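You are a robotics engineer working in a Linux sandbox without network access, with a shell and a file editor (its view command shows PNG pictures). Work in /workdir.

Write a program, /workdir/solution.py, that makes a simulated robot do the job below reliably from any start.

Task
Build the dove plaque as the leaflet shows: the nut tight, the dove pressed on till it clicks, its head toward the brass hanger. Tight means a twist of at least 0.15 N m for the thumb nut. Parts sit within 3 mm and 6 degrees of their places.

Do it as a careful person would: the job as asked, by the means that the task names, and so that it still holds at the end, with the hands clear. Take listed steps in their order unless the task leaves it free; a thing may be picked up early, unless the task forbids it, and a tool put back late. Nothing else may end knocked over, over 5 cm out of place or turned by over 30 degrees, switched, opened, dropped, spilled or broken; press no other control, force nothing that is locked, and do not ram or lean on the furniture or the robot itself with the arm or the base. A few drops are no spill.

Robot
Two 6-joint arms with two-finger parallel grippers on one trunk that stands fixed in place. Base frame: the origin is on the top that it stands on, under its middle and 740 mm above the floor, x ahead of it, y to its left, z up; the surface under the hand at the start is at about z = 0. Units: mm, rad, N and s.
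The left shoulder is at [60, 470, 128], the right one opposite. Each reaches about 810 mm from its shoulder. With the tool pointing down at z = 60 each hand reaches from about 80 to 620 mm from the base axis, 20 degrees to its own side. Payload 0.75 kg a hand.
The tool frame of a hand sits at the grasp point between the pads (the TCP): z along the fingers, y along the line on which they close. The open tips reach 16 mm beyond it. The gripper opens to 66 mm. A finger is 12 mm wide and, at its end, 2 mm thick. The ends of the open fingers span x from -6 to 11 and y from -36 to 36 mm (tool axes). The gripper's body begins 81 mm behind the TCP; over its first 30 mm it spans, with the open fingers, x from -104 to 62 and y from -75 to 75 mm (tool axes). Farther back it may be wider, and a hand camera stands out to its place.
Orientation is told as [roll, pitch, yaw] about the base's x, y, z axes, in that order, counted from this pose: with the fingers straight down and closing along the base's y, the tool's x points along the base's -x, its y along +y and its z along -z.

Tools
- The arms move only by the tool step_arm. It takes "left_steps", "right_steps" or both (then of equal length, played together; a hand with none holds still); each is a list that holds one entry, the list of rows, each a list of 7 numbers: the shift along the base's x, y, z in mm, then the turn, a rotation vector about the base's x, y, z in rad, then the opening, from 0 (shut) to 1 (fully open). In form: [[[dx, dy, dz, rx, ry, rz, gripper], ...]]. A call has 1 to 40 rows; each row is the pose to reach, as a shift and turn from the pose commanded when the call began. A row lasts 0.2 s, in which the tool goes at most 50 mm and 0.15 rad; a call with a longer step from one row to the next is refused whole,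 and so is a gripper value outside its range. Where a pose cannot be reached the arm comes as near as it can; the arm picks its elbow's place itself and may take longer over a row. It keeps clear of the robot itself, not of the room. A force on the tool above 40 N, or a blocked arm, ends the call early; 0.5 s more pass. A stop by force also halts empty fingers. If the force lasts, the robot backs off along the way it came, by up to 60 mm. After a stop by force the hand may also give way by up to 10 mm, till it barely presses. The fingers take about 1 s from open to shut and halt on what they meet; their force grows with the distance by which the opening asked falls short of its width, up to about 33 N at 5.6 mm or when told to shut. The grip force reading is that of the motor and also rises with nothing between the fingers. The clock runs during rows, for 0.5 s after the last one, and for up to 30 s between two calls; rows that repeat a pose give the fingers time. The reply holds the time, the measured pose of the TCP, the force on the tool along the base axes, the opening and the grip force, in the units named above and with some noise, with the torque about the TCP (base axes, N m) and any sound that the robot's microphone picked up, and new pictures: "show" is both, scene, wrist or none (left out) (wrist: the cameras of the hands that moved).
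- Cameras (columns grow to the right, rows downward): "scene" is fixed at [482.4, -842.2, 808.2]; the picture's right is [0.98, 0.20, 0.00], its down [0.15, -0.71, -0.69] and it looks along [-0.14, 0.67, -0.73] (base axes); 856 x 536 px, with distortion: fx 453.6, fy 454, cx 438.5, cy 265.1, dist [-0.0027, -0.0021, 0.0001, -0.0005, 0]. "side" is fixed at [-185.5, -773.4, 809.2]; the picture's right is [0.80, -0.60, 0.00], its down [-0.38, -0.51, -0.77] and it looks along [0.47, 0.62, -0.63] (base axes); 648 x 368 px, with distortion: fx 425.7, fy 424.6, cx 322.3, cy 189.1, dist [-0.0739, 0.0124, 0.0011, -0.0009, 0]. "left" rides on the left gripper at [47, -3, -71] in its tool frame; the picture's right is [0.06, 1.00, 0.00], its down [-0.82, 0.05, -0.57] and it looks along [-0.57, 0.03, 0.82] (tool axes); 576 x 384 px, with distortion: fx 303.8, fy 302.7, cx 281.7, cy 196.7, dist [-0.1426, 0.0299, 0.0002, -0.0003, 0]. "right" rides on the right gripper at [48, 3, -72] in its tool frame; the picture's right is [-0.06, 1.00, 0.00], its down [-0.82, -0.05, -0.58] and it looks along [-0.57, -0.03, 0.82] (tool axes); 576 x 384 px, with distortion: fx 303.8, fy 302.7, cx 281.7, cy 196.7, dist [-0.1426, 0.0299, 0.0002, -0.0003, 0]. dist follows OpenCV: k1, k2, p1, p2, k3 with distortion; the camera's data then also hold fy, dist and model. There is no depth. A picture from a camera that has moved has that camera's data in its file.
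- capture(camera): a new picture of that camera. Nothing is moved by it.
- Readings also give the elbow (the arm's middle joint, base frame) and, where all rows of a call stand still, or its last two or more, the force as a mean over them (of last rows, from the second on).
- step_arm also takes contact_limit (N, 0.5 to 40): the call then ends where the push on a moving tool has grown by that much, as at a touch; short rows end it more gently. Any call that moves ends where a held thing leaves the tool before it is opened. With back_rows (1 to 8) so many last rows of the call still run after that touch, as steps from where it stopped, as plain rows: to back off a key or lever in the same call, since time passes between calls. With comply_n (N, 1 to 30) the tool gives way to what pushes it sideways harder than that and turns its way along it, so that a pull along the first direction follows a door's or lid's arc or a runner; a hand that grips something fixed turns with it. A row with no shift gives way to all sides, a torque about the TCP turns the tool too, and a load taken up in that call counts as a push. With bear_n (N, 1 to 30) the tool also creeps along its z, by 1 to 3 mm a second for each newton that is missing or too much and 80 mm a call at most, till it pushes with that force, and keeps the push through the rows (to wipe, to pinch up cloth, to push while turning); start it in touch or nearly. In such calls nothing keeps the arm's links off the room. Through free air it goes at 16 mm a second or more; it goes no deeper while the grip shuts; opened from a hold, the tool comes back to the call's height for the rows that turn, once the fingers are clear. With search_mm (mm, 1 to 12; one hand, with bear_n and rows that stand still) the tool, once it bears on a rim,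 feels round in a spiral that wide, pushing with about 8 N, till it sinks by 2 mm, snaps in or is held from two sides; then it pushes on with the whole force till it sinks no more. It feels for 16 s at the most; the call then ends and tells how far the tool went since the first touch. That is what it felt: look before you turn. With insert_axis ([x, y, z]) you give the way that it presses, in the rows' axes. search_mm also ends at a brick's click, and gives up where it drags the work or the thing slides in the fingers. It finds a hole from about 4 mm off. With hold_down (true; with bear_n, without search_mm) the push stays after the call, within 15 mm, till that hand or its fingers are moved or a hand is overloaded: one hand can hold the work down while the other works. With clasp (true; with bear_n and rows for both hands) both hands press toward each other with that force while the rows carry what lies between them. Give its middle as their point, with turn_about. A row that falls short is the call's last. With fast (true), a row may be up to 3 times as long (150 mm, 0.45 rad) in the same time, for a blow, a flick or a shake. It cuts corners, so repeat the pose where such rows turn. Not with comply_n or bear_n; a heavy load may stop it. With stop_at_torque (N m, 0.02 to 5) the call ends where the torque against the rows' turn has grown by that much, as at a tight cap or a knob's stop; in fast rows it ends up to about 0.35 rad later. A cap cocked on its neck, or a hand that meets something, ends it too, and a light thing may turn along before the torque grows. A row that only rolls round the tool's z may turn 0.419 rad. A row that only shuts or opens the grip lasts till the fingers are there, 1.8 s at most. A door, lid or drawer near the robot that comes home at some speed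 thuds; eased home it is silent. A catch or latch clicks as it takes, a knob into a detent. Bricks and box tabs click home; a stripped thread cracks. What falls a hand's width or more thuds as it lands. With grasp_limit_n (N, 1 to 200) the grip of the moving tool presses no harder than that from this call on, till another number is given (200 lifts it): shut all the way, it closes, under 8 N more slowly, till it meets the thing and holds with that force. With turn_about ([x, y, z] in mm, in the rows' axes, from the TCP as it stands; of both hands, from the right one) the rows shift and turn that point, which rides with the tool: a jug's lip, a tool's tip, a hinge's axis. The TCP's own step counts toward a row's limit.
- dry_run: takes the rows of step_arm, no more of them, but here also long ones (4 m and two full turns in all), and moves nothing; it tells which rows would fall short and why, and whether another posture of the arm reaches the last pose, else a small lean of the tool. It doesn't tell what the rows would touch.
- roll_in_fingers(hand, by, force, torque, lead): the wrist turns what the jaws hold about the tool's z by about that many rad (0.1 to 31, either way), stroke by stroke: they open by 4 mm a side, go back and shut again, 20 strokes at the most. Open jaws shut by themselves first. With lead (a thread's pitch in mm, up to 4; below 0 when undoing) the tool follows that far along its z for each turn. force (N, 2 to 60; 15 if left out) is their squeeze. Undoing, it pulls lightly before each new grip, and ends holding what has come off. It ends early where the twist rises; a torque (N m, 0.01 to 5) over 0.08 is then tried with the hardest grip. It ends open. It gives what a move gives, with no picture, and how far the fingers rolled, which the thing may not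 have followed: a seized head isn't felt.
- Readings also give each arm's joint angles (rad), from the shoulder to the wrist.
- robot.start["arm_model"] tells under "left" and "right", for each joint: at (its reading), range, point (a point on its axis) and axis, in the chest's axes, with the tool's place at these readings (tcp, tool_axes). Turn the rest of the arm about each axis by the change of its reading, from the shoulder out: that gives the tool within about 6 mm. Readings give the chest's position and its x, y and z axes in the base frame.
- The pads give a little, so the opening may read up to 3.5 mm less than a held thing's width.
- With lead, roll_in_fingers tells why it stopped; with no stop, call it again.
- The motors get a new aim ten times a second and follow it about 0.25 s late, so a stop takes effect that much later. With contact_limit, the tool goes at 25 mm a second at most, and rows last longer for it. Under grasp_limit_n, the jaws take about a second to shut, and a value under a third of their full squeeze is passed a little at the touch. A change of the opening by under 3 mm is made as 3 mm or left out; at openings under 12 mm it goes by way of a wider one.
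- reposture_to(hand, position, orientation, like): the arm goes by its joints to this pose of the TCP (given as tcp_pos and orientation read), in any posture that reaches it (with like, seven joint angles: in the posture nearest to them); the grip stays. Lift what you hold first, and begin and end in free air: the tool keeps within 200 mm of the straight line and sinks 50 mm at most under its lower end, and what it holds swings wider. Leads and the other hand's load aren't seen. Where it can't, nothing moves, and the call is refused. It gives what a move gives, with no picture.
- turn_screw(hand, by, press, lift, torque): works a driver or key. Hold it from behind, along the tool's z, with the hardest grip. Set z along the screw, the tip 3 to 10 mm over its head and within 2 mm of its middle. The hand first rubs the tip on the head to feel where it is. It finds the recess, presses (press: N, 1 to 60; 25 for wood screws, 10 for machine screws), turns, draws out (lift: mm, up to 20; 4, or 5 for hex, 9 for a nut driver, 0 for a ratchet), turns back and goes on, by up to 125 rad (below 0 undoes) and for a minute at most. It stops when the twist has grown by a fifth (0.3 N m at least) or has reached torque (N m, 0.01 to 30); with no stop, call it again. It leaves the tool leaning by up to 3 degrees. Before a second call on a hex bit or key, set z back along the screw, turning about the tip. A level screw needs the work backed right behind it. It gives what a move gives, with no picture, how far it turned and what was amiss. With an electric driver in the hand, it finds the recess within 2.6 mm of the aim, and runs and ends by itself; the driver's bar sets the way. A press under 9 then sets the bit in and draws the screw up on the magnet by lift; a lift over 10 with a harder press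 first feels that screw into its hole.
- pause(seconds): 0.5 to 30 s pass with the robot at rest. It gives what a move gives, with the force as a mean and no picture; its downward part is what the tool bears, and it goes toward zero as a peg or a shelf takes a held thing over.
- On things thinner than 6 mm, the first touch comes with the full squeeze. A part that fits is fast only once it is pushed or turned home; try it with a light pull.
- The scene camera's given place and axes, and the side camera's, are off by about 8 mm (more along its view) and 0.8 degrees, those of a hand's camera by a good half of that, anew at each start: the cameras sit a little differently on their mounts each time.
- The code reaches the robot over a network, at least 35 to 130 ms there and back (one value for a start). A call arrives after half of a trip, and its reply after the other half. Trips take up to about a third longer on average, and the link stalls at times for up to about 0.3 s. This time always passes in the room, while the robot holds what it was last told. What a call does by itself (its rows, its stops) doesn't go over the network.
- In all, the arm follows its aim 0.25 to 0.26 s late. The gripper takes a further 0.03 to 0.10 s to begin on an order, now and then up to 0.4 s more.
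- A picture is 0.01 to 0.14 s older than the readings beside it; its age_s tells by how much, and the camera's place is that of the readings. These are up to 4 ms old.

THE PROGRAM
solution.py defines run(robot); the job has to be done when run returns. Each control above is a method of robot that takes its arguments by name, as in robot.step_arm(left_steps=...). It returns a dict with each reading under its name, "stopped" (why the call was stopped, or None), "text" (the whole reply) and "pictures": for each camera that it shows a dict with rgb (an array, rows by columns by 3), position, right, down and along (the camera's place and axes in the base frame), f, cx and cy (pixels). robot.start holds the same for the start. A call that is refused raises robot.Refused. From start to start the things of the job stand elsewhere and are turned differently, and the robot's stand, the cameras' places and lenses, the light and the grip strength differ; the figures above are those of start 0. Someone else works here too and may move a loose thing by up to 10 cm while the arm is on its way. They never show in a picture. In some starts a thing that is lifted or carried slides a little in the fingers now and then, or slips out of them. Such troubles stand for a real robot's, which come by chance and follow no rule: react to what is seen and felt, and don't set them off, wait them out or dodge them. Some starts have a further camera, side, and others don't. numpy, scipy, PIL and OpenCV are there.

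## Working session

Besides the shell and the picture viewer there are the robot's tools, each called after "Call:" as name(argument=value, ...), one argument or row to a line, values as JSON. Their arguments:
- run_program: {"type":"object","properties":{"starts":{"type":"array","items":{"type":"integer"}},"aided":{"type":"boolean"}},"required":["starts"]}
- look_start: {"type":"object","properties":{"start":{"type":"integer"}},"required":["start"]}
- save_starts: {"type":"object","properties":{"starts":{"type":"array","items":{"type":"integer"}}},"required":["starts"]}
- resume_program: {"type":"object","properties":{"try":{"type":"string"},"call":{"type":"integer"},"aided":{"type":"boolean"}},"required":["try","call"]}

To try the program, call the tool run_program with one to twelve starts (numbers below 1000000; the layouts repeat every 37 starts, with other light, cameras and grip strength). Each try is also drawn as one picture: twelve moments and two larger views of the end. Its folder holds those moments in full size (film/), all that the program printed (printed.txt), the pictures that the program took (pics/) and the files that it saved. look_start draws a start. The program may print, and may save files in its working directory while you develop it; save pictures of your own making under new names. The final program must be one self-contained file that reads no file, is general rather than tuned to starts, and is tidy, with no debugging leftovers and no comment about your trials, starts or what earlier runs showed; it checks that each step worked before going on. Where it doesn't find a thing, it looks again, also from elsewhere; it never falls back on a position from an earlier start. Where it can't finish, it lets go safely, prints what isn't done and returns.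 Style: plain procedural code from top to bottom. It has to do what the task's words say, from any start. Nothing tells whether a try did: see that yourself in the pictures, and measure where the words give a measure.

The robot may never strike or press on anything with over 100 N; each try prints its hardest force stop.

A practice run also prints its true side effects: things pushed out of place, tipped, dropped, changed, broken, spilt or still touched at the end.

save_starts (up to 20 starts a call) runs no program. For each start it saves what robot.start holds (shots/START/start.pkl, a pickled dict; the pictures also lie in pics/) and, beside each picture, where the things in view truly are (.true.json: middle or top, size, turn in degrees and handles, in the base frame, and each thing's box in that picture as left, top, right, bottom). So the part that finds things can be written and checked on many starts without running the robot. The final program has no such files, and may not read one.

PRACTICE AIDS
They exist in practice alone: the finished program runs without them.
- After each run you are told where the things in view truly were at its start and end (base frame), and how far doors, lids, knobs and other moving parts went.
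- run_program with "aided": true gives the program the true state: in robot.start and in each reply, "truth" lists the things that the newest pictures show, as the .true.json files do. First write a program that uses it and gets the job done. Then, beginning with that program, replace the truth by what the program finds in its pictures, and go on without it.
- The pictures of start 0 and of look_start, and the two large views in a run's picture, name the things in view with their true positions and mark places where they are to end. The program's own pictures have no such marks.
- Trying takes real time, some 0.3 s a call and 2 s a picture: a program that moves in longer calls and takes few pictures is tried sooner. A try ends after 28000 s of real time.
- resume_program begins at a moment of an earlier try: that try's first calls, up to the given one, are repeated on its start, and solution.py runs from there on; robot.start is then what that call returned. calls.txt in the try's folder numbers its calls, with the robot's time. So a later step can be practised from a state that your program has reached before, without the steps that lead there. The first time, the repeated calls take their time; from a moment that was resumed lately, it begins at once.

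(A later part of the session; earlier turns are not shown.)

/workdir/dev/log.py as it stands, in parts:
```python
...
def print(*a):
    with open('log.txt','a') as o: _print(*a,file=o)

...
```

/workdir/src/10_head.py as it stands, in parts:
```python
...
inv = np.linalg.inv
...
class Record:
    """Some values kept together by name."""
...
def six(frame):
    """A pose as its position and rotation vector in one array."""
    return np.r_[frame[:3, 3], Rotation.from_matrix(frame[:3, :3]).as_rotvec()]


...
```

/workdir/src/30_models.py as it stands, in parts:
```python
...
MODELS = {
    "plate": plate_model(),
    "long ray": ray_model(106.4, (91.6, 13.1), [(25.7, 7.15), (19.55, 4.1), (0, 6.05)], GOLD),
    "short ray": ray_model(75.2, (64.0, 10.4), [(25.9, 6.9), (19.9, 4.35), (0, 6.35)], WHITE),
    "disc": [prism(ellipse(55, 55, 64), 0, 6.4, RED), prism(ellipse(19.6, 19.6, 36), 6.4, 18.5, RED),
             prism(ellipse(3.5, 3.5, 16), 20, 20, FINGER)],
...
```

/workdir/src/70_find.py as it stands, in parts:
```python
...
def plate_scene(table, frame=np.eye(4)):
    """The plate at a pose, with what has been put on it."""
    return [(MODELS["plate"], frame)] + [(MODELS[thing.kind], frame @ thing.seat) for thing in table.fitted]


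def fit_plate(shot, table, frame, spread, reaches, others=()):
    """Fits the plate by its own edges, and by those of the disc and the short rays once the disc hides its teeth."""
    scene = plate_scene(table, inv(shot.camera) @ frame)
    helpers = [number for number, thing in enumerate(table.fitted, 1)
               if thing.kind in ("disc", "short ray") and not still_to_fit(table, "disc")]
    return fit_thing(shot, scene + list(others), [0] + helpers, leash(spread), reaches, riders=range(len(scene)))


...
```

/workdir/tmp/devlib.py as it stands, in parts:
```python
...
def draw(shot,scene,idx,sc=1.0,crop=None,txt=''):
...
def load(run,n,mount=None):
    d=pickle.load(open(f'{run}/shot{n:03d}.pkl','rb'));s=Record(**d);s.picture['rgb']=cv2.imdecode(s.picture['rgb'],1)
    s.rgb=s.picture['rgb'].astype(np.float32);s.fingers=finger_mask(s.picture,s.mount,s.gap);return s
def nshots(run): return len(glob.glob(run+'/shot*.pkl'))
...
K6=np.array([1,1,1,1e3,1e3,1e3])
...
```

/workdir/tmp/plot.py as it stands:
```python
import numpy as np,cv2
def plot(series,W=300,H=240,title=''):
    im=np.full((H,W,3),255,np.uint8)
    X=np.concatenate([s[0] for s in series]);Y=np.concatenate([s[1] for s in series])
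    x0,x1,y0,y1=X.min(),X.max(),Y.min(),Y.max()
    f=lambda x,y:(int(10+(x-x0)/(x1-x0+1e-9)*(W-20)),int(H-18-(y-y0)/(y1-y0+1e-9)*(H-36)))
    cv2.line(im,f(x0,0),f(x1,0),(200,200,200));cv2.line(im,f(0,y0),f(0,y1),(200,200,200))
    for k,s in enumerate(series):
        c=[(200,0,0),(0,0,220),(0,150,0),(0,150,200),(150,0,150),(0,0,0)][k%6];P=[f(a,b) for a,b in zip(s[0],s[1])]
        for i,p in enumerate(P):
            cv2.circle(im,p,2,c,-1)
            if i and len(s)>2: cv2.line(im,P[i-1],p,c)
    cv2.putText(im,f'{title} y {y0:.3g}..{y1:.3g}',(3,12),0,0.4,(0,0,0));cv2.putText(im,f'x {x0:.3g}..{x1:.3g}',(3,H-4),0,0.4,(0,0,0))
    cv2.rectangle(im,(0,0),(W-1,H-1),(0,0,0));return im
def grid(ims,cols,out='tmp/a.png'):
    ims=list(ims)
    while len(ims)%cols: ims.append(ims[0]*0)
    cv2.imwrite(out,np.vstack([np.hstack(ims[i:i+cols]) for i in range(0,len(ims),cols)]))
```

```bash
cd /workdir && cat src/90_centre* src/95_run* dev/log.py; cat tmp/ed.py
```

```text
# ---------------------------------------------------------------- the disc, the nut and the dove

DISC_SEAT = PLATE_TOP + RAY_HEIGHT
NUT_SEAT = DISC_SEAT + DISC_HEIGHT
THREAD_TOP, DOVE_SEAT = 44.8, 52.8
STROKE = 10 * np.pi / 6
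TIGHT, WRIST_FRICTION = 0.15, 0.05
JOINT_STIFFNESS = 280e3


def take_upright(arms, table, kind, suits=lambda arm, grasp: True):
    """Takes the one thing of its kind with an upright hand, after laying it nearer if only a leaning hand reaches it."""
    things = [thing for thing in table.loose if thing.kind == kind]
    if not things:
        raise Lost(f"the {kind} is missing")
    for _ in range(3):
        arm = take(arms, table, things[0], lambda arm, grasp: tilt_of(grasp) > 0.1 or suits(arm, grasp))
        if tilt_of(arm.hold) < 0.1:
            return arm, things[0]
        put_aside(arm, table)
    raise Mishap(f"the {kind} cannot be taken upright")


def facing(arm, table):
    """The yaw on the plate of a round held thing at which the wrist is not rolled."""
    return heading(arm, table.plate[:3, 3]) - yaw_of(table.plate) + yaw_of(DOWN @ arm.hold)


def over_bolt(arm, table, entry, aside):
    """Lines the held thing up over the bolt, after a look past it from so far aside; gives the plate's pose."""
    for _ in range(3):
        planned = table.plate
        view = max((planned @ entry @ inv(arm.hold) @ pose((0, side * aside, 0)) for side in (1, -1)),
                   key=lambda tool: (can_take(arm, table, tool), tool[0, 3] - 3 * reach_of(arm, tool)))
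        travel(arm, table, view, above=16)
        hover(arm, view, 11)
        plate = see_both(arm, table)
        if not can_take(arm, table, plate @ entry @ inv(arm.hold)) or tilt_of(arm.hold) > 0.15:
            break
        if apart(plate, planned) < 12:
            line_up(arm, plate @ entry, (0.4, 0.4))
            return plate
    raise Mishap(f"the {arm.held.kind} cannot be put on as it is held")


def onto_bolt(arm, entry, depth):
    """Lowers the held thing so far over the bolt's end, feeling round for its hole where it lands beside that."""
    if lower(arm, held_from(arm, entry)[2] + depth, 1) > 1.5:
        print("  poked", held_from(arm, entry) * K6)  # DEV
        turn_wrist(arm, [(size * np.sin(k), size * np.cos(k), 0) for k, size in enumerate(np.linspace(0.004, 0.013, 30))]
                   + [(0, 0, 0)])
    print("  onto", held_from(arm, entry) * K6)  # DEV
    if held_from(arm, entry)[2] > 2 - depth:
        raise Mishap(f"the {arm.held.kind} did not go onto the bolt")


def see_on_bolt(shot, table, kind, seat):
    """Measures how a thing sits on the bolt; gives its pose on the plate, or None if it is not there."""
    below = Record(plate=table.plate, fitted=[thing for thing in table.fitted if thing.kind != kind])
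    plate = watch_plate(shot, below, [(MODELS[kind], inv(shot.camera) @ table.plate @ seat)])
    table.plate = below.plate
    fit = fit_part(shot, plate_scene(below, inv(shot.camera) @ plate), kind, plate @ seat,
                   leash([0.5, 0.5, 5, 0.01, 0.01, 0.1]), (10, 6, 3, 1.5))
    print("  ON BOLT", kind, shot.n, "share %.2f" % fit.share, six(inv(plate) @ fit.frame) * K6, truth_of(kind))  # DEV
    return inv(plate) @ fit.frame if fit.share > 0.55 and apart(fit.frame, plate) < 2.5 else None


def slip_on(arms, table, kind, height, aside):
    """Slips the disc or the nut down the bolt till it rests at that height."""
    arm, thing = take_upright(arms, table, kind)
    seat = flat(0, 0, facing(arm, table), height)
    plate = over_bolt(arm, table, levelled(seat, BOLT_TOP), aside)
    onto_bolt(arm, plate @ levelled(seat, BOLT_TOP), 5)
    move_joints(arm, line(arm, arm.joints, (0, 0, 3 - held_from(arm, plate @ seat)[2])), step=5)
    lower(arm, held_from(arm, plate @ seat)[2] - 0.5, 1)
    let_go(arm)
    seen = see_on_bolt(look_down(arm), table, kind, seat)
    if seen is None:
        raise Lost(f"the {kind} is not on the bolt")
    note_fitted(table, thing, seen)


def roll(arm, angle, pace=0.4, **options):
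    """Turns the wrist alone by so much in each row; tells whether the torque ended that."""
    command = arm.joints + arm.lead
    path = [command + (0, 0, 0, 0, 0, part) for part in np.linspace(0, angle, int(abs(angle) / pace) + 2)[1:]]
    take_readings(arm, arm.robot.step_arm(**as_rows(arm, path), **options))
    arm.lead = path[-1] - arm.joints
    if arm.reply["stopped"]:
        note_stop(arm)
    return bool(arm.reply["stopped"])


def ease(arm):
    """Takes the command back to where the joints are, so that the hand neither presses nor springs when it opens."""
    arm.ways = np.zeros(6)
    send(arm, [arm.joints + trail(arm, arm.joints, arm.ways)])


def press(arm, force):
    """Adds about so much to the downward push, by winding up the shoulder and the elbow, each for its lever."""
    elbow_lever = FOREARM * np.sin(arm.joints[1] + arm.joints[2])
    sink(arm, force * reach_of(arm, arm.tool) ** 2 / JOINT_STIFFNESS, force * elbow_lever / JOINT_STIFFNESS)


def twist(arm):
    """The mean of some readings of the torque with which the wrist turns clockwise."""
    axis = tool_pose(arm.hand, arm.joints)[:3, 2]
    return -np.mean([arm.robot.pause(seconds=0.5)[arm.hand + "_moment"] @ axis for _ in range(5)])


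def grip_nut(arm, table, nut):
    """Measures how high the nut sits and shuts the fingers on it, the wrist rolled back and in line with the bolt."""
    def grasp(plate):
        turn = heading(arm, plate[:3, 3]) - yaw_of(plate) + STROKE / 2
        return plate @ flat(0, 0, turn, max(NUT_SEAT + 5.5, nut.seat[2, 3] + 4)) @ DOWN @ pose((-0.8, 0, -FINGERTIPS[2]))

    arm.grip = GRIPS["nut"].opening / 66
    travel(arm, table, grasp(table.plate), above=45)
    shot = look(arm)
    seen = see_on_bolt(shot, table, "nut", nut.seat)
    if seen is None:
        raise Mishap("the nut was not made out on the bolt")
    nut.seat = seen
    reach_down(arm, grasp(watch_plate(shot, table)))
    set_grip(arm, 0)
    if abs(arm.gap - GRIPS["nut"].width + 0.5) > 3:
        raise Mishap("the fingers did not shut on the nut")


def holds_twist(arm):
    """Turns on in small steps as long as the nut resists; tells whether it then takes well over the twist asked."""
    for step in range(14):
        roll(arm, 0.035)
        torque = twist(arm) - WRIST_FRICTION
        print("  twist %.3f" % torque, arm.reply[arm.hand + "_contact_force"][2])  # DEV
        if torque > 1.4 * TIGHT:
            return True
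        if step > 1 and torque < 0.6 * TIGHT:
            break
    return False


def tighten_nut(arms, table):
    """Screws the nut down stroke by stroke, pressing on it so that the plate does not turn along."""
    nut = table.fitted[-1]
    arm = busy_arm(arms, table)
    for _ in range(14):
        grip_nut(arm, table, nut)
        press(arm, 9)
        table.tight = nut.seat[2, 3] < NUT_SEAT + 2.2 and holds_twist(arm) and carry(arm.tool, FINGERTIPS)[2] > NUT_SEAT + 1
        if not table.tight:
            roll(arm, STROKE / 2 - arm.joints[5], 0.2, stop_at_torque=TIGHT)
        print("  tips %.1f" % carry(arm.tool, FINGERTIPS)[2], arm.reply[arm.hand + "_contact_force"][2])  # DEV
        ease(arm)
        let_go(arm)
        if table.tight:
            return
    raise Mishap("the nut does not get tight")


def find_hanger(arm, table):
    """Looks behind which white slot the hanger is, and counts the plate's yaw from there."""
    shares = np.zeros(6)
    for roll_angle in (0, 1.57, -1.57, 2.9):
        shot, plate = view_plate(arm, table, roll_angle, 0)
        for k in range(6):
            fit = fit_part(shot, plate_scene(table, inv(shot.camera) @ plate), "hanger",
                           plate @ flat(0, 0, 2 * k * SLOT_ANGLE), leash([1, 1, 0.1, 0.001, 0.001, 0.01]), (3, 1.5))
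            shares[k] = max(shares[k], fit.share * (fit.count > 30))
        print("  hanger", shot.n, shares)  # DEV
        if shares.max() > max(0.6, np.sort(shares)[-2] + 0.25):
            turn = flat(0, 0, 2 * shares.argmax() * SLOT_ANGLE)
            table.plate = table.plate @ turn
            for thing in table.fitted:
                thing.seat = inv(turn) @ thing.seat
            return
    raise Mishap("the hanger was not made out")


def has_clicked(arm):
    return "snap" in arm.heard or "click" in arm.heard


def press_home(arm, table):
    """Presses the held dove on, harder and harder, till it clicks; where no click is heard, a light pull tells if it is fast."""
    try:
        for _ in range(10):
            if not has_clicked(arm) and arm.reply[arm.hand + "_contact_force"][2] < 30:
                press(arm, 4)
                print("  press", arm.reply[arm.hand + "_contact_force"], "%.1f" % held_from(arm, table.plate)[2], arm.heard)  # DEV
    except Mishap:
        print("The press on the dove reached the arm's limit.")
    ease(arm)
    if not has_clicked(arm):
        sink(arm, -10)
        if held_from(arm, see_both(arm, table))[2] > DOVE_SEAT + 2.5:
            raise Mishap("the dove did not click")
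        lower(arm, held_from(arm, table.plate)[2] - DOVE_SEAT, 1)


def fit_dove(arms, table):
    """Presses the dove onto the bolt's end with its head toward the hanger."""
    find_hanger(busy_arm(arms, table), table)
    entry = pose((0, 0, BOLT_TOP))
    arm, dove = take_upright(arms, table, "dove", lambda arm, grasp: can_take(arm, table, table.plate @ entry @ grasp, 0.05))
    plate = over_bolt(arm, table, entry, 0)
    arm.heard = ""
    onto_bolt(arm, plate @ entry, 5)
    if abs(held_from(arm, see_both(arm, table))[5]) > 0.05:
        turn_wrist(arm, [(0, 0, held_from(arm, table.plate)[5])])
    press_home(arm, table)
    note_fitted(table, dove, pose((0, 0, DOVE_SEAT)))
    let_go(arm)
    seen = see_on_bolt(look_down(arm), table, "dove", dove.seat)
    if seen is None or abs(yaw_of(seen)) > 0.09 or abs(seen[2, 3] - DOVE_SEAT) > 3:
        raise Unfinished("the dove has clicked, but it was not seen to sit straight")


# ---------------------------------------------------------------- the job

STEPS_WITHOUT_GAIN = 14
MISHAPS_WITHOUT_GAIN = 4


def undone(table):
    """What is left of the job, in words."""
    left = [f"{still_to_fit(table, kind)} x {kind} to be put on" for kind in KINDS if still_to_fit(table, kind)]
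    return left + ([] if table.tight else ["the nut to be tightened"])


def free_hands(arms, table):
    """Lays down what the hands hold and lifts them clear."""
    for arm in arms:
        if is_holding(arm) and arm.held.kind == "plate":
            lay_down(arm, levelled(arm.tool @ arm.hold))
        elif is_holding(arm):
            put_aside(arm, table)
        elif arm.held is not None or arm.grip == 0:
            table.known = table.known and arm.held is None
            ease(arm)
            let_go(arm)


def next_step(arms, table):
    """Does the next thing in the leaflet's order. Each set of rays is looked over before the work goes on."""
    free_hands(arms, table)
    if not table.known:
        survey(arms, table)
    elif still_to_fit(table, "long ray"):
        fit_ray(arms, table, "long ray")
    elif len(table.fitted) in (6, 12) and not table.inspected:
        inspect_rays(arms, table)
    elif still_to_fit(table, "short ray"):
        fit_ray(arms, table, "short ray")
    elif still_to_fit(table, "disc"):
        slip_on(arms, table, "disc", DISC_SEAT, 70)
    elif still_to_fit(table, "nut"):
        slip_on(arms, table, "nut", THREAD_TOP, 0)
    elif not table.tight:
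        tighten_nut(arms, table)
    else:
        fit_dove(arms, table)


def build(robot, arms, table):
    """Goes on step by step, trying again after a mishap, for as long as the plaque grows."""
    most = steps = mishaps = 0
    while undone(table):
        checkpoint(arms, table)  # DEV
        try:
            next_step(arms, table)
        except (Mishap, robot.Refused) as mishap:
            print("MISHAP", mishap, "call", robot.calls)  # DEV
            mishaps += 1
            table.known = table.known and not isinstance(mishap, Lost)
            if mishaps > MISHAPS_WITHOUT_GAIN:
                raise Unfinished(mishap) from mishap
        steps += 1
        if len(table.fitted) + table.tight > most:
            most, steps, mishaps = len(table.fitted) + table.tight, 0, 0
        elif steps > STEPS_WITHOUT_GAIN:
            raise Unfinished("the work does not get any further")


def withdraw(robot, arms, table):
    """Lets go of everything and takes both hands clear."""
    for _ in range(3):
        try:
            free_hands(arms, table)
            for arm in arms:
                park(arm, table)
            return
        except (Mishap, robot.Refused) as mishap:
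            print("While taking the hands clear:", mishap)


def run(robot):
    robot = Spy(robot)  # DEV
    arms = [new_arm(robot, hand) for hand in HANDS]
    arms[0].other, arms[1].other = arms[1], arms[0]
    table = Record(plate=np.eye(4), bench=np.eye(4), loose=[], fitted=[], outline=None, leaflet=None, surveys=0,
                   known=False, calibrated=False, inspected=False, tight=False)
    finish(robot, arms, table)  # DEV
def finish(robot, arms, table):  # DEV
    try:
        build(robot, arms, table)
        print("The plaque is built.")
    except Unfinished as reason:
        print(f"Stopped, because {reason}. Not done:", "; ".join(undone(table)) or "the dove's place is not confirmed")
    withdraw(robot, arms, table)

import pickle, os, time
np.set_printoptions(precision=2,suppress=True,linewidth=200)
DEV=Record(n=0,truth={},robot=None)
class Spy:
    def __init__(s,robot):
        s.r=robot;s.start=robot.start;s.Refused=robot.Refused;s.note(robot.start);s.calls=0
        with open('calls.pkl','wb') as o: pickle.dump(('start',{},{k:v for k,v in s.start.items() if k not in('pictures','truth')}),o)
    def note(s,reply):
        if 'truth' in reply and reply.get('pictures'): DEV.truth=reply['truth']
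    def __getattr__(s,name):
        def f(**kw):
            r=getattr(s.r,name)(**kw);s.calls+=1;s.note(r)
            with open('calls.pkl','ab') as o: pickle.dump((name,kw,{k:v for k,v in r.items() if k not in('pictures','truth')}),o)
            if r.get('stopped'): print('  [call',s.calls,name,'STOPPED:',r['stopped'],']')
            return r
        return f
_make_shot=make_shot
def make_shot(arm,picture):
    s=_make_shot(arm,picture);s.n=DEV.n;DEV.n+=1
    d=dict(vars(s));d.pop('rgb');d.pop('fingers');d.pop('arm');d['hand']=arm.hand;d['hold']=getattr(arm,'hold',None);d['held']=arm.held and arm.held.kind;t=getattr(DEV,'table',None);d['plate']=t and t.plate;d['fitted']=t and [(x.kind,x.seat) for x in t.fitted];p=dict(picture);p['rgb']=cv2.imencode('.png',p['rgb'])[1];d['picture']=p
    d['mount']=arm.mount;d['truth']=DEV.truth;d['tag']=getattr(DEV,'tag',None);d['call']=getattr(arm.robot,'calls',0)
    pickle.dump(d,open(f'shot{s.n:03d}.pkl','wb'))
    return s
def true_pose(t):
    x,y,z=t['centre'];a=np.radians(t['yaw']);n=t['name']
    if n=='back plate': return flat(x,y,a+np.pi/2)@pose((-22,0,0))
    if n=='long ray': return flat(x,y,a)@pose((-53.5,0,0))
    if n=='short ray': return flat(x,y,a)@pose((-37.5,0,0))
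    if n=='wooden dove': return flat(x,y,a+np.pi/2)@pose((2.3,0,0))
    return flat(x,y,a)
KIND={'back plate':'plate','long ray':'long ray','short ray':'short ray','clamp disc':'disc','thumb nut':'nut','wooden dove':'dove'}

_print=print
def print(*a):
    with open('log.txt','a') as o: _print(*a,file=o)

K6=np.array([1,1,1,1e3,1e3,1e3])
import sys,io,glob,types
class _P(pickle.Pickler):
    def persistent_id(s,o): return 'robot' if isinstance(o,Spy) else 'Record' if o is Record else None
def checkpoint(arms,table):
    DEV.table=table;c=arms[0].robot.calls
    with open(f'ck{c:04d}.pkl','wb') as f: _P(f).dump((arms,table,DEV.n))
    print('CK',c,len(table.fitted),'t',max(a.reply['clock'] for a in arms))
_run=run
def run(robot):
    if robot.start.get('clock',1)==0: return _run(robot)
    robot=Spy(robot)
    class U(pickle.Unpickler):
        def persistent_load(s,p): return robot if p=='robot' else Record
    arms,table,DEV.n=U(io.BytesIO(RESUME[1])).load();robot.calls=RESUME[0];DEV.table=table
    finish(robot,arms,table)
_finish=finish
def finish(robot,arms,table):
    try: _finish(robot,arms,table)
    except Exception:
        import traceback;print('CRASH',traceback.format_exc()[-1500:])
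def truth_near(frame,x=40):
    T=DEV.truth
    if not T: return ''
    p=carry(frame,(x,0,0));t=min(T,key=lambda t:norm(np.array(t['centre'])-p));o=f"TRUE {t['name'][:5]} z {t['centre'][2]} tilt {t.get('tilt')}"
    for b in T:
        if b['name']=='back plate': o+=' r %.1f'%norm(np.array(t['centre'][:2])-true_pose(b)[:2,3])
    return o
_send=send
def send(arm,commands,**o):
    a=(arm.joints.copy(),arm.lead.copy());_send(arm,commands,**o)
    with open('sends.pkl','ab') as f: pickle.dump((sys._getframe(1).f_code.co_name,sys._getframe(2).f_code.co_name,arm.hand,arm.robot.calls,*a,arm.joints.copy(),arm.lead.copy(),arm.ways.copy()),f)
def truth_of(kind):
    T=DEV.truth
    if not T: return ''
    o='';P=[b for b in T if b['name']=='back plate']
    for t in T:
        if KIND.get(t['name'])==kind and P:
            P=true_pose(P[0]);o=f"TRUE z {t['foot_top_z']} tilt {t['tilt']} plateyaw {np.degrees(yaw_of(P)):.0f} rel {six(inv(P)@true_pose(t))[[0,1,5]]*(1,1,57.3)}"
    return o
import re,glob
def sub(name,new):
    """replace the top-level def `name` (wherever it is) by new text"""
    for f in sorted(glob.glob('/workdir/src/*.py')):
        s=open(f).read();m=re.search(r'^def '+name+r'\(.*?(?=^\S|\Z)',s,re.S|re.M)
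        if m:
            tail=re.search(r'\n*\Z',m.group(0)).group(0)
            open(f,'w').write(s[:m.start()]+(new.strip('\n')+tail if new else '')+s[m.end():]);return
    raise Exception('no '+name)
def rep(a,b,n=1):
    fs=[f for f in sorted(glob.glob('/workdir/src/*.py')) if a in open(f).read()]
    c=sum(open(f).read().count(a) for f in fs)
    assert c==n or (n==0 and c),(a,c)
    for f in fs: s=open(f).read();open(f,'w').write(s.replace(a,b))
```

```bash
cd /workdir; ls runs | tail -12; cat tmp/v1.py; for r in 1 10; do echo == $r; grep -n -B3 "MISHAP the back plate" runs/025_start$r/log.txt | cut -c1-170 | head -60; done
```

```text
019_start7
020_start7
021_start7
022_start7
023_start7
024_start7
025_start1
025_start10
025_start2
025_start3
025_start4
025_start5
exec(open('/workdir/tmp/devlib.py').read())
# v1.py cols scale RUN:shot ... : predicted scene drawn on shots
ims=[]
for a in sys.argv[3:]:
    r,n=a.split(':');s=load('runs/'+r,int(n));F=inv(s.camera)@s.plate
    sc=[(MODELS['plate'],F)]+[(MODELS[k],F@t) for k,t in s.fitted]+([(MODELS[s.held],inv(s.mount)@s.hold)] if s.held else [])
    ims.append(draw(s,sc,range(len(sc)),float(sys.argv[2]),txt=a))
grid(ims,int(sys.argv[1]))
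== 1
406-  plate 110 share 0.82 n 535 [ 0.02 -0.31 -0.84  4.3  -3.02  3.58]
407-  ON BOLT nut 110 share 0.96 [  -0.12    0.33   45.02   -0.96   -0.58 1413.73] TRUE z [45.0, 56.0] tilt 0 plateyaw -9 rel [ -0.35   0.51 178.01]
408-CK 612 14 t 931.4
409:MISHAP the back plate is not where it was call 614
--
416-  plate 126 share 0.71 n 370 [-0.    0.02 -0.71 -4.22 -1.84  0.13]
417-  down [ 2.19  0.55 -0.31]
418-  tips 45.8 11.5
419:MISHAP the back plate is not where it was call 658
--
421-  plate 138 share 0.83 n 764 [15.4  -6.61 -1.75  9.45 -6.73  9.28]
422-survey [('dove', 0.94)] [576.22 -17.3    0.     0.     0.     0.17]
423-CK 687 14 t 1061.4
424:MISHAP the back plate is not where it was call 690
--
485-  see dove 166 share 0.82 n 177 [ 1.19 -0.02 -0.12  0.31 -1.67  0.09]
486-  down [0.82 0.06 0.01]
487-  gap 21.6 [ 0.93 -0.04 -0.08]
488:MISHAP the back plate is not where it was call 901
--
497-  see dove 183 share 0.82 n 177 [ 1.77  0.11  0.1   0.39 -1.66  2.49]
498-  down [-0.35 -2.01 -0.04]
499-  gap 21.6 [-0.24 -1.82 -0.23]
500:MISHAP the back plate is not where it was call 947
--
503-  plate 195 share 0.83 n 730 [15.08 -4.3  -1.94 11.42 -4.   -2.  ]
504-survey [('dove', 0.91)] [574.76 -16.54   0.     0.     0.     0.17]
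505-CK 980 14 t 1545.0
506:MISHAP the back plate is not where it was call 983
--
514-  see dove 215 share 0.79 n 184 [ 1.65  0.07 -0.16  0.44 -1.67  4.1 ]
515-  down [ 2.19 -0.33  0.62]
516-  gap 21.6 [ 1.87 -0.03  0.11]
517:MISHAP the back plate is not where it was call 1028
--
520-  plate 226 share 0.83 n 752 [11.36 -8.35 -2.25 10.47 -5.69  0.59]
521-survey [('dove', 0.9)] [575.74 -20.59   0.     0.     0.     0.18]
522-CK 1062 14 t 1673.1
523:MISHAP the back plate is not where it was call 1064
== 10
434-  see nut 119 share 0.99 n 69 [ 0.35 -0.6   0.08 -0.01 -0.01 20.54]
435-  down [ 0.96  1.1  -0.63]
436-  gap 26.3 [ 1.06  0.8  -0.84]
437:MISHAP the back plate is not where it was call 553
--
457-  plate 138 share 0.70 n 358 [-0.   -0.01  0.2  -5.02  1.3  -0.04]
458-  down [-0.35  0.06 -1.91]
459-  tips 45.7 14.7
460:MISHAP the back plate is not where it was call 622
--
487-  plate 158 share 0.71 n 381 [-0.01  0.02 -0.03 -5.65 -2.59  0.17]
488-  down [-1.19  0.64 -2.06]
489-  tips 41.0 8.4
490:MISHAP the back plate is not where it was call 711
--
518-  twist 0.259 16.0
519-  tips 41.4 16.0
520-CK 829 14 t 1529.6
521:MISHAP the back plate is not where it was call 831
--
523-  plate 180 share 0.76 n 626 [-0.82 -0.52  2.39  2.23  7.31 -6.79]
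524-survey [('dove', 0.95)] [563.71 -59.55   0.     0.     0.     0.26]
525-CK 859 14 t 1567.8
526:MISHAP the back plate is not where it was call 861
--
528-  plate 195 share 0.72 n 609 [-0.78 -1.    2.06 -3.06  7.85 -3.03]
529-survey [('dove', 0.95)] [562.99 -53.97   0.     0.     0.     0.26]
530-CK 889 14 t 1608.7
531:MISHAP the back plate is not where it was call 891
--
533-  plate 211 share 0.78 n 625 [-0.66 -0.48  2.01  3.49  2.38  9.32]
534-survey [('dove', 0.93)] [562.35 -53.72   0.     0.     0.     0.26]
535-CK 919 14 t 1649.6
536:MISHAP the back plate is not where it was call 921
--
538-  plate 225 share 0.76 n 647 [-1.38  3.53  2.01  1.1   5.42 -5.43]
539-survey [('dove', 0.95)] [562.23 -55.19   0.     0.     0.     0.26]
540-CK 949 14 t 1691.2
541:MISHAP the back plate is not where it was call 951
```

```bash
cd /workdir && cat tmp/devlib.py tmp/ms.py tmp/ry.py
```

```text
import glob,pickle,time,sys
exec(''.join(open(f).read() for f in sorted(glob.glob('/workdir/src/*.py'))))
sys.path.insert(0,'/workdir/tmp')
from plot import plot,grid
np.set_printoptions(precision=2,suppress=True,linewidth=200)
_l=pickle.load(open('/workdir/shots/0/start.pkl','rb'));NOM={h:inv(tool_pose(h,read_joints(_l,h)))@camera_axes(_l['pictures'][h]) for h in HANDS}
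def mkshot(pic,reply,h,mount=None):
    q=read_joints(reply,h);mount=NOM[h] if mount is None else mount
    s=Record(picture=pic,rgb=pic['rgb'].astype(np.float32),hand=h,joints=q,gap=reply[h+'_finger_gap'],maps=None)
    s.camera=tool_pose(h,q)@mount;s.fingers=finger_mask(pic,mount,s.gap);return s
def draw(shot,scene,idx,sc=1.0,crop=None,txt=''):
    im=cv2.resize(shot.picture['rgb'][...,::-1],None,fx=sc,fy=sc,interpolation=cv2.INTER_CUBIC).copy()
    c=cv2.findContours(shot.fingers.astype(np.uint8),cv2.RETR_LIST,cv2.CHAIN_APPROX_NONE)[0]
    cv2.polylines(im,[(x*sc).astype(np.int32) for x in c],False,(255,0,255))
    for i in idx:
        P,W,C=visible_edges(shot,scene,[i])
        if not len(P): continue
        uv,n=edge_pixels(shot.picture,scene[i][1],P,W);o,st=find_edges(yellowness(shot) if scene[i][0][0].tone==GOLD else shot.rgb,uv,n,C,1.5)
        for p,a,b in zip(uv,o,st): cv2.circle(im,tuple(np.round((p+.5)*sc-.5).astype(int).tolist()),1 if sc>1.2 else 0,(0,255,0) if abs(a)<.9 and b>4.8 else (0,0,255),-1)
    if crop: im=im[int(crop[1]*sc):int(crop[3]*sc),int(crop[0]*sc):int(crop[2]*sc)].copy()
    cv2.putText(im,txt,(4,im.shape[0]-6),0,0.45,(0,255,255));return im
def true_pose(t):
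    x,y,z=t['centre'];a=np.radians(t['yaw']);n=t['name']
    if n=='back plate': return flat(x,y,a+np.pi/2)@pose((-22,0,0))
    if n=='long ray': return flat(x,y,a)@pose((-53.5,0,0))
    if n=='short ray': return flat(x,y,a)@pose((-37.5,0,0))
    if n=='wooden dove': return flat(x,y,a+np.pi/2)@pose((2.3,0,0))
    return flat(x,y,a)
KIND={'back plate':'plate','long ray':'long ray','short ray':'short ray','clamp disc':'disc','thumb nut':'nut','wooden dove':'dove'}
def load(run,n,mount=None):
    d=pickle.load(open(f'{run}/shot{n:03d}.pkl','rb'));s=Record(**d);s.picture['rgb']=cv2.imdecode(s.picture['rgb'],1)
    s.rgb=s.picture['rgb'].astype(np.float32);s.fingers=finger_mask(s.picture,s.mount,s.gap);return s
def nshots(run): return len(glob.glob(run+'/shot*.pkl'))
from scipy.spatial import cKDTree
def allpts(model): return np.vstack([np.insert(p.points,2,z,axis=1) for p in model for z in (p.top,p.bottom)])
def bundle(make,x,shots,frames,sp,spread=[30]*3+[.1]*3,iters=3,reach=1.5,names=None):
    x=np.array(x,float);x0=x.copy();sp=np.broadcast_to(sp,x.shape);pri=list(frames)
    for it in range(iters):
        m=make(x);A=allpts(m);tree=cKDTree(A);dA=[]
        for j in range(len(x)):
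            d=np.zeros(len(x));d[j]=1e-6;B=allpts(make(x+d))
            if len(B)!=len(A): d=-d;B=allpts(make(x+d))
            dA.append((B-A)/d[j])
        H=np.diag(1/sp**2);g=(x-x0)/sp**2;rs=[];sh=[]
        for i,s in enumerate(shots):
            f=fit_thing(s,[(m,pri[i])],[0],leash(spread),(4,3,reach));frames[i]=F=f.frame;sh.append(f.share)
            P,W,C=visible_edges(s,[(m,F)],[0])
            if len(P)<20: continue
            uv,n=edge_pixels(s.picture,F,P,W);o,st=find_edges(yellowness(s) if m[0].tone==GOLD else s.rgb,uv,n,C,reach);idx=tree.query(P)[1]
            w=ramp(st,3,9)/(1+(o/(0.4*reach))**2)**2
            Jx=np.array([((project(s.picture,carry(F,P+1e-3*d[idx]))-uv)*n).sum(1)*1e3 for d in dA]).T
            Jf=np.array([((project(s.picture,carry(F@from_six(d),P))-uv)*n).sum(1)*1e5 for d in np.eye(6)*1e-5]).T
            S=np.diag(1/np.array(spread,float)**2);Hff=Jf.T@(Jf*w[:,None])+S;Hxf=Jx.T@(Jf*w[:,None]);gf=-Jf.T@(w*o)+S@six(inv(pri[i])@F)
            H+=Jx.T@(Jx*w[:,None])-Hxf@np.linalg.solve(Hff,Hxf.T);g+=-Jx.T@(w*o)-Hxf@np.linalg.solve(Hff,gf);rs.append(np.sqrt((w*o*o).sum()/w.sum()))
        x-=np.linalg.solve(H,g)
    print('rms %.2f share %.2f'%(np.mean(rs),np.mean(sh)))
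    if names: print(' '.join(f'{n}={v:.2f}({s:.2f})' for n,v,s in zip(names,x,np.sqrt(np.diag(inv(H))))))
    return x
def calls(run):
    out=[]
    with open(run+'/calls.pkl','rb') as f:
        while True:
            try: out.append(pickle.load(f))
            except EOFError: return out
def track(run,h):
    C=calls(run);T=tool_pose(h,read_joints(C[0][2],h));out=[(0,joint_angles(h,T),read_joints(C[0][2],h),C[0][2],0)]
    for i,(n,kw,r) in enumerate(C):
        if h+'_steps' not in kw or n!='step_arm': continue
        row=kw[h+'_steps'][0][-1];T=T.copy();T[:3,3]+=row[:3];T[:3,:3]=pose(turn=row[3:6])[:3,:3]@T[:3,:3]
        if r['stopped']: T=tool_pose(h,read_joints(r,h))
        out.append((i,joint_angles(h,T),read_joints(r,h),r,len(kw[h+'_steps'][0])))
    return out
def cload(run,n):
    s=load(run,n);S,E,M=pickle.load(open(run+'/cal.pkl','rb'))[s.hand];s.cam0=s.camera;s.camera=S@tool_pose(s.hand,s.joints+E)@M;return s
K6=np.array([1,1,1,1e3,1e3,1e3])
def sends(run):
    out=[]
    with open(run+'/sends.pkl','rb') as f:
        while True:
            try: x=pickle.load(f);out.append(Record(**dict(zip('fn fn2 hand call q0 l0 q1 l1 ways'.split(),x))))
            except EOFError: return out
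exec(open('/workdir/tmp/devlib.py').read())
# ms.py RUN "[idx]" cols scale [crop]
run=sys.argv[1];sc=float(sys.argv[4]);crop=eval(sys.argv[5]) if len(sys.argv)>5 else (0,0,576,384);ims=[]
for n in eval(sys.argv[2]):
    s=load(run,n);im=s.picture['rgb'][crop[1]:crop[3],crop[0]:crop[2],::-1];im=cv2.resize(im,None,fx=sc,fy=sc,interpolation=cv2.INTER_CUBIC if sc>1 else cv2.INTER_AREA).copy()
    cv2.putText(im,f'{n} {s.hand[0]} c{s.call}',(4,im.shape[0]-6),0,.5,(0,255,255));ims.append(im)
grid(ims,int(sys.argv[3]))
import re,sys,glob
# ry.py GLOB [kind] : one line per insertion
for d in sorted(glob.glob('runs/'+sys.argv[1])):
    t=open(d+'/log.txt').read();print('==',d)
    for b in t.split('\ntake ')[1:]:
        if '\n slot' not in b or (len(sys.argv)>2 and not b.startswith(sys.argv[2])): continue
        def v(k): return [[float(x) for x in m.split()] for m in re.findall(r'\n  '+k+r' \[([^\]]*)\]',b)]
        f=lambda k,i=-1,ix=(0,2):'/'.join('%.1f'%v(k)[i][j] if j<3 else '%d'%v(k)[i][j] for j in ix) if v(k) else '-'
        ck=re.search(r'CHECK (\d+) share (\S+) tipped (\S+) \[([^\]]*)\] ?(?:TRUE \S+\s+(.*))?',b);h=re.search(r'\n  home .*? z (.*)',b)
        print(b[0],b.split()[2][0],re.search(r'slot (\d+) reach (\d+)',b).groups(),'miss',len(v('miss')),'poke',len(v('poked')),'seen',f('seen',-1,(0,2,4)),'push',f('pushed'),'sunk',f('sunk'),'home',f('home',-1,(0,2,4)),h and h.group(1).replace('tilt ','').replace('.0 ',' '),'|',ck and (ck.group(1)+' '+ck.group(2)+' '+ck.group(3)+' x'+ck.group(4).split()[0]+' '+(ck.group(5) or '').replace('tilt ','')),'BAD' if 'MISHAP' in b else '')
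```

```bash
cd /workdir && cat > tmp/c1.py <<'E'
exec(open('/workdir/tmp/devlib.py').read())
# c1.py cols scale RUN:call : plate fit for the shot at that call
ims=[]
for a in sys.argv[3:]:
    r,c=a.split(':');run='runs/'+r
    if c[0]=='s': n=int(c[1:])
    else: n=[i for i in range(nshots(run)) if pickle.load(open(f'{run}/shot{i:03d}.pkl','rb'))['call']==int(c)][0]
    s=load(run,n);table=Record(plate=s.plate,fitted=[Record(kind=k,seat=t) for k,t in s.fitted])
    others=[(MODELS[s.held],inv(s.mount)@s.hold)] if s.held else []
    f=fit_plate(s,table,s.plate,[10,10,3,.01,.01,.1],(7,5,3,1.5),others)
    print(a,n,'%.2f'%f.share,f.count,six(inv(s.plate)@s.camera@f.frame)*K6)
    sc=plate_scene(table,f.frame)+others
    ims.append(draw(s,sc,range(len(sc)),float(sys.argv[2]),txt=a))
grid(ims,int(sys.argv[1]))
E
python3 tmp/c1.py 2 1.5 025_start1:614 025_start1:901 025_start1:983 025_start10:553 025_start10:831 025_start10:711
```

```text
025_start1:614 111 0.69 368 [ 0.52  0.48 -0.89 -1.87  0.54 -3.85]
025_start1:901 167 0.63 156 [ 0.33  0.39 -0.29 -6.23  0.23 -8.06]
025_start1:983 199 0.68 570 [-0.84 -0.16  0.59 -0.77  5.77 -0.88]
025_start10:553 120 0.67 238 [ 0.17 -0.09 -0.32  0.22 -3.06 12.86]
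025_start10:831 177 0.68 594 [ -0.52   1.59   0.1  -11.27   6.4  -12.19]
025_start10:711 159 0.69 365 [-1.15  0.93 -0.03 -4.04 -1.45 -2.17]
```

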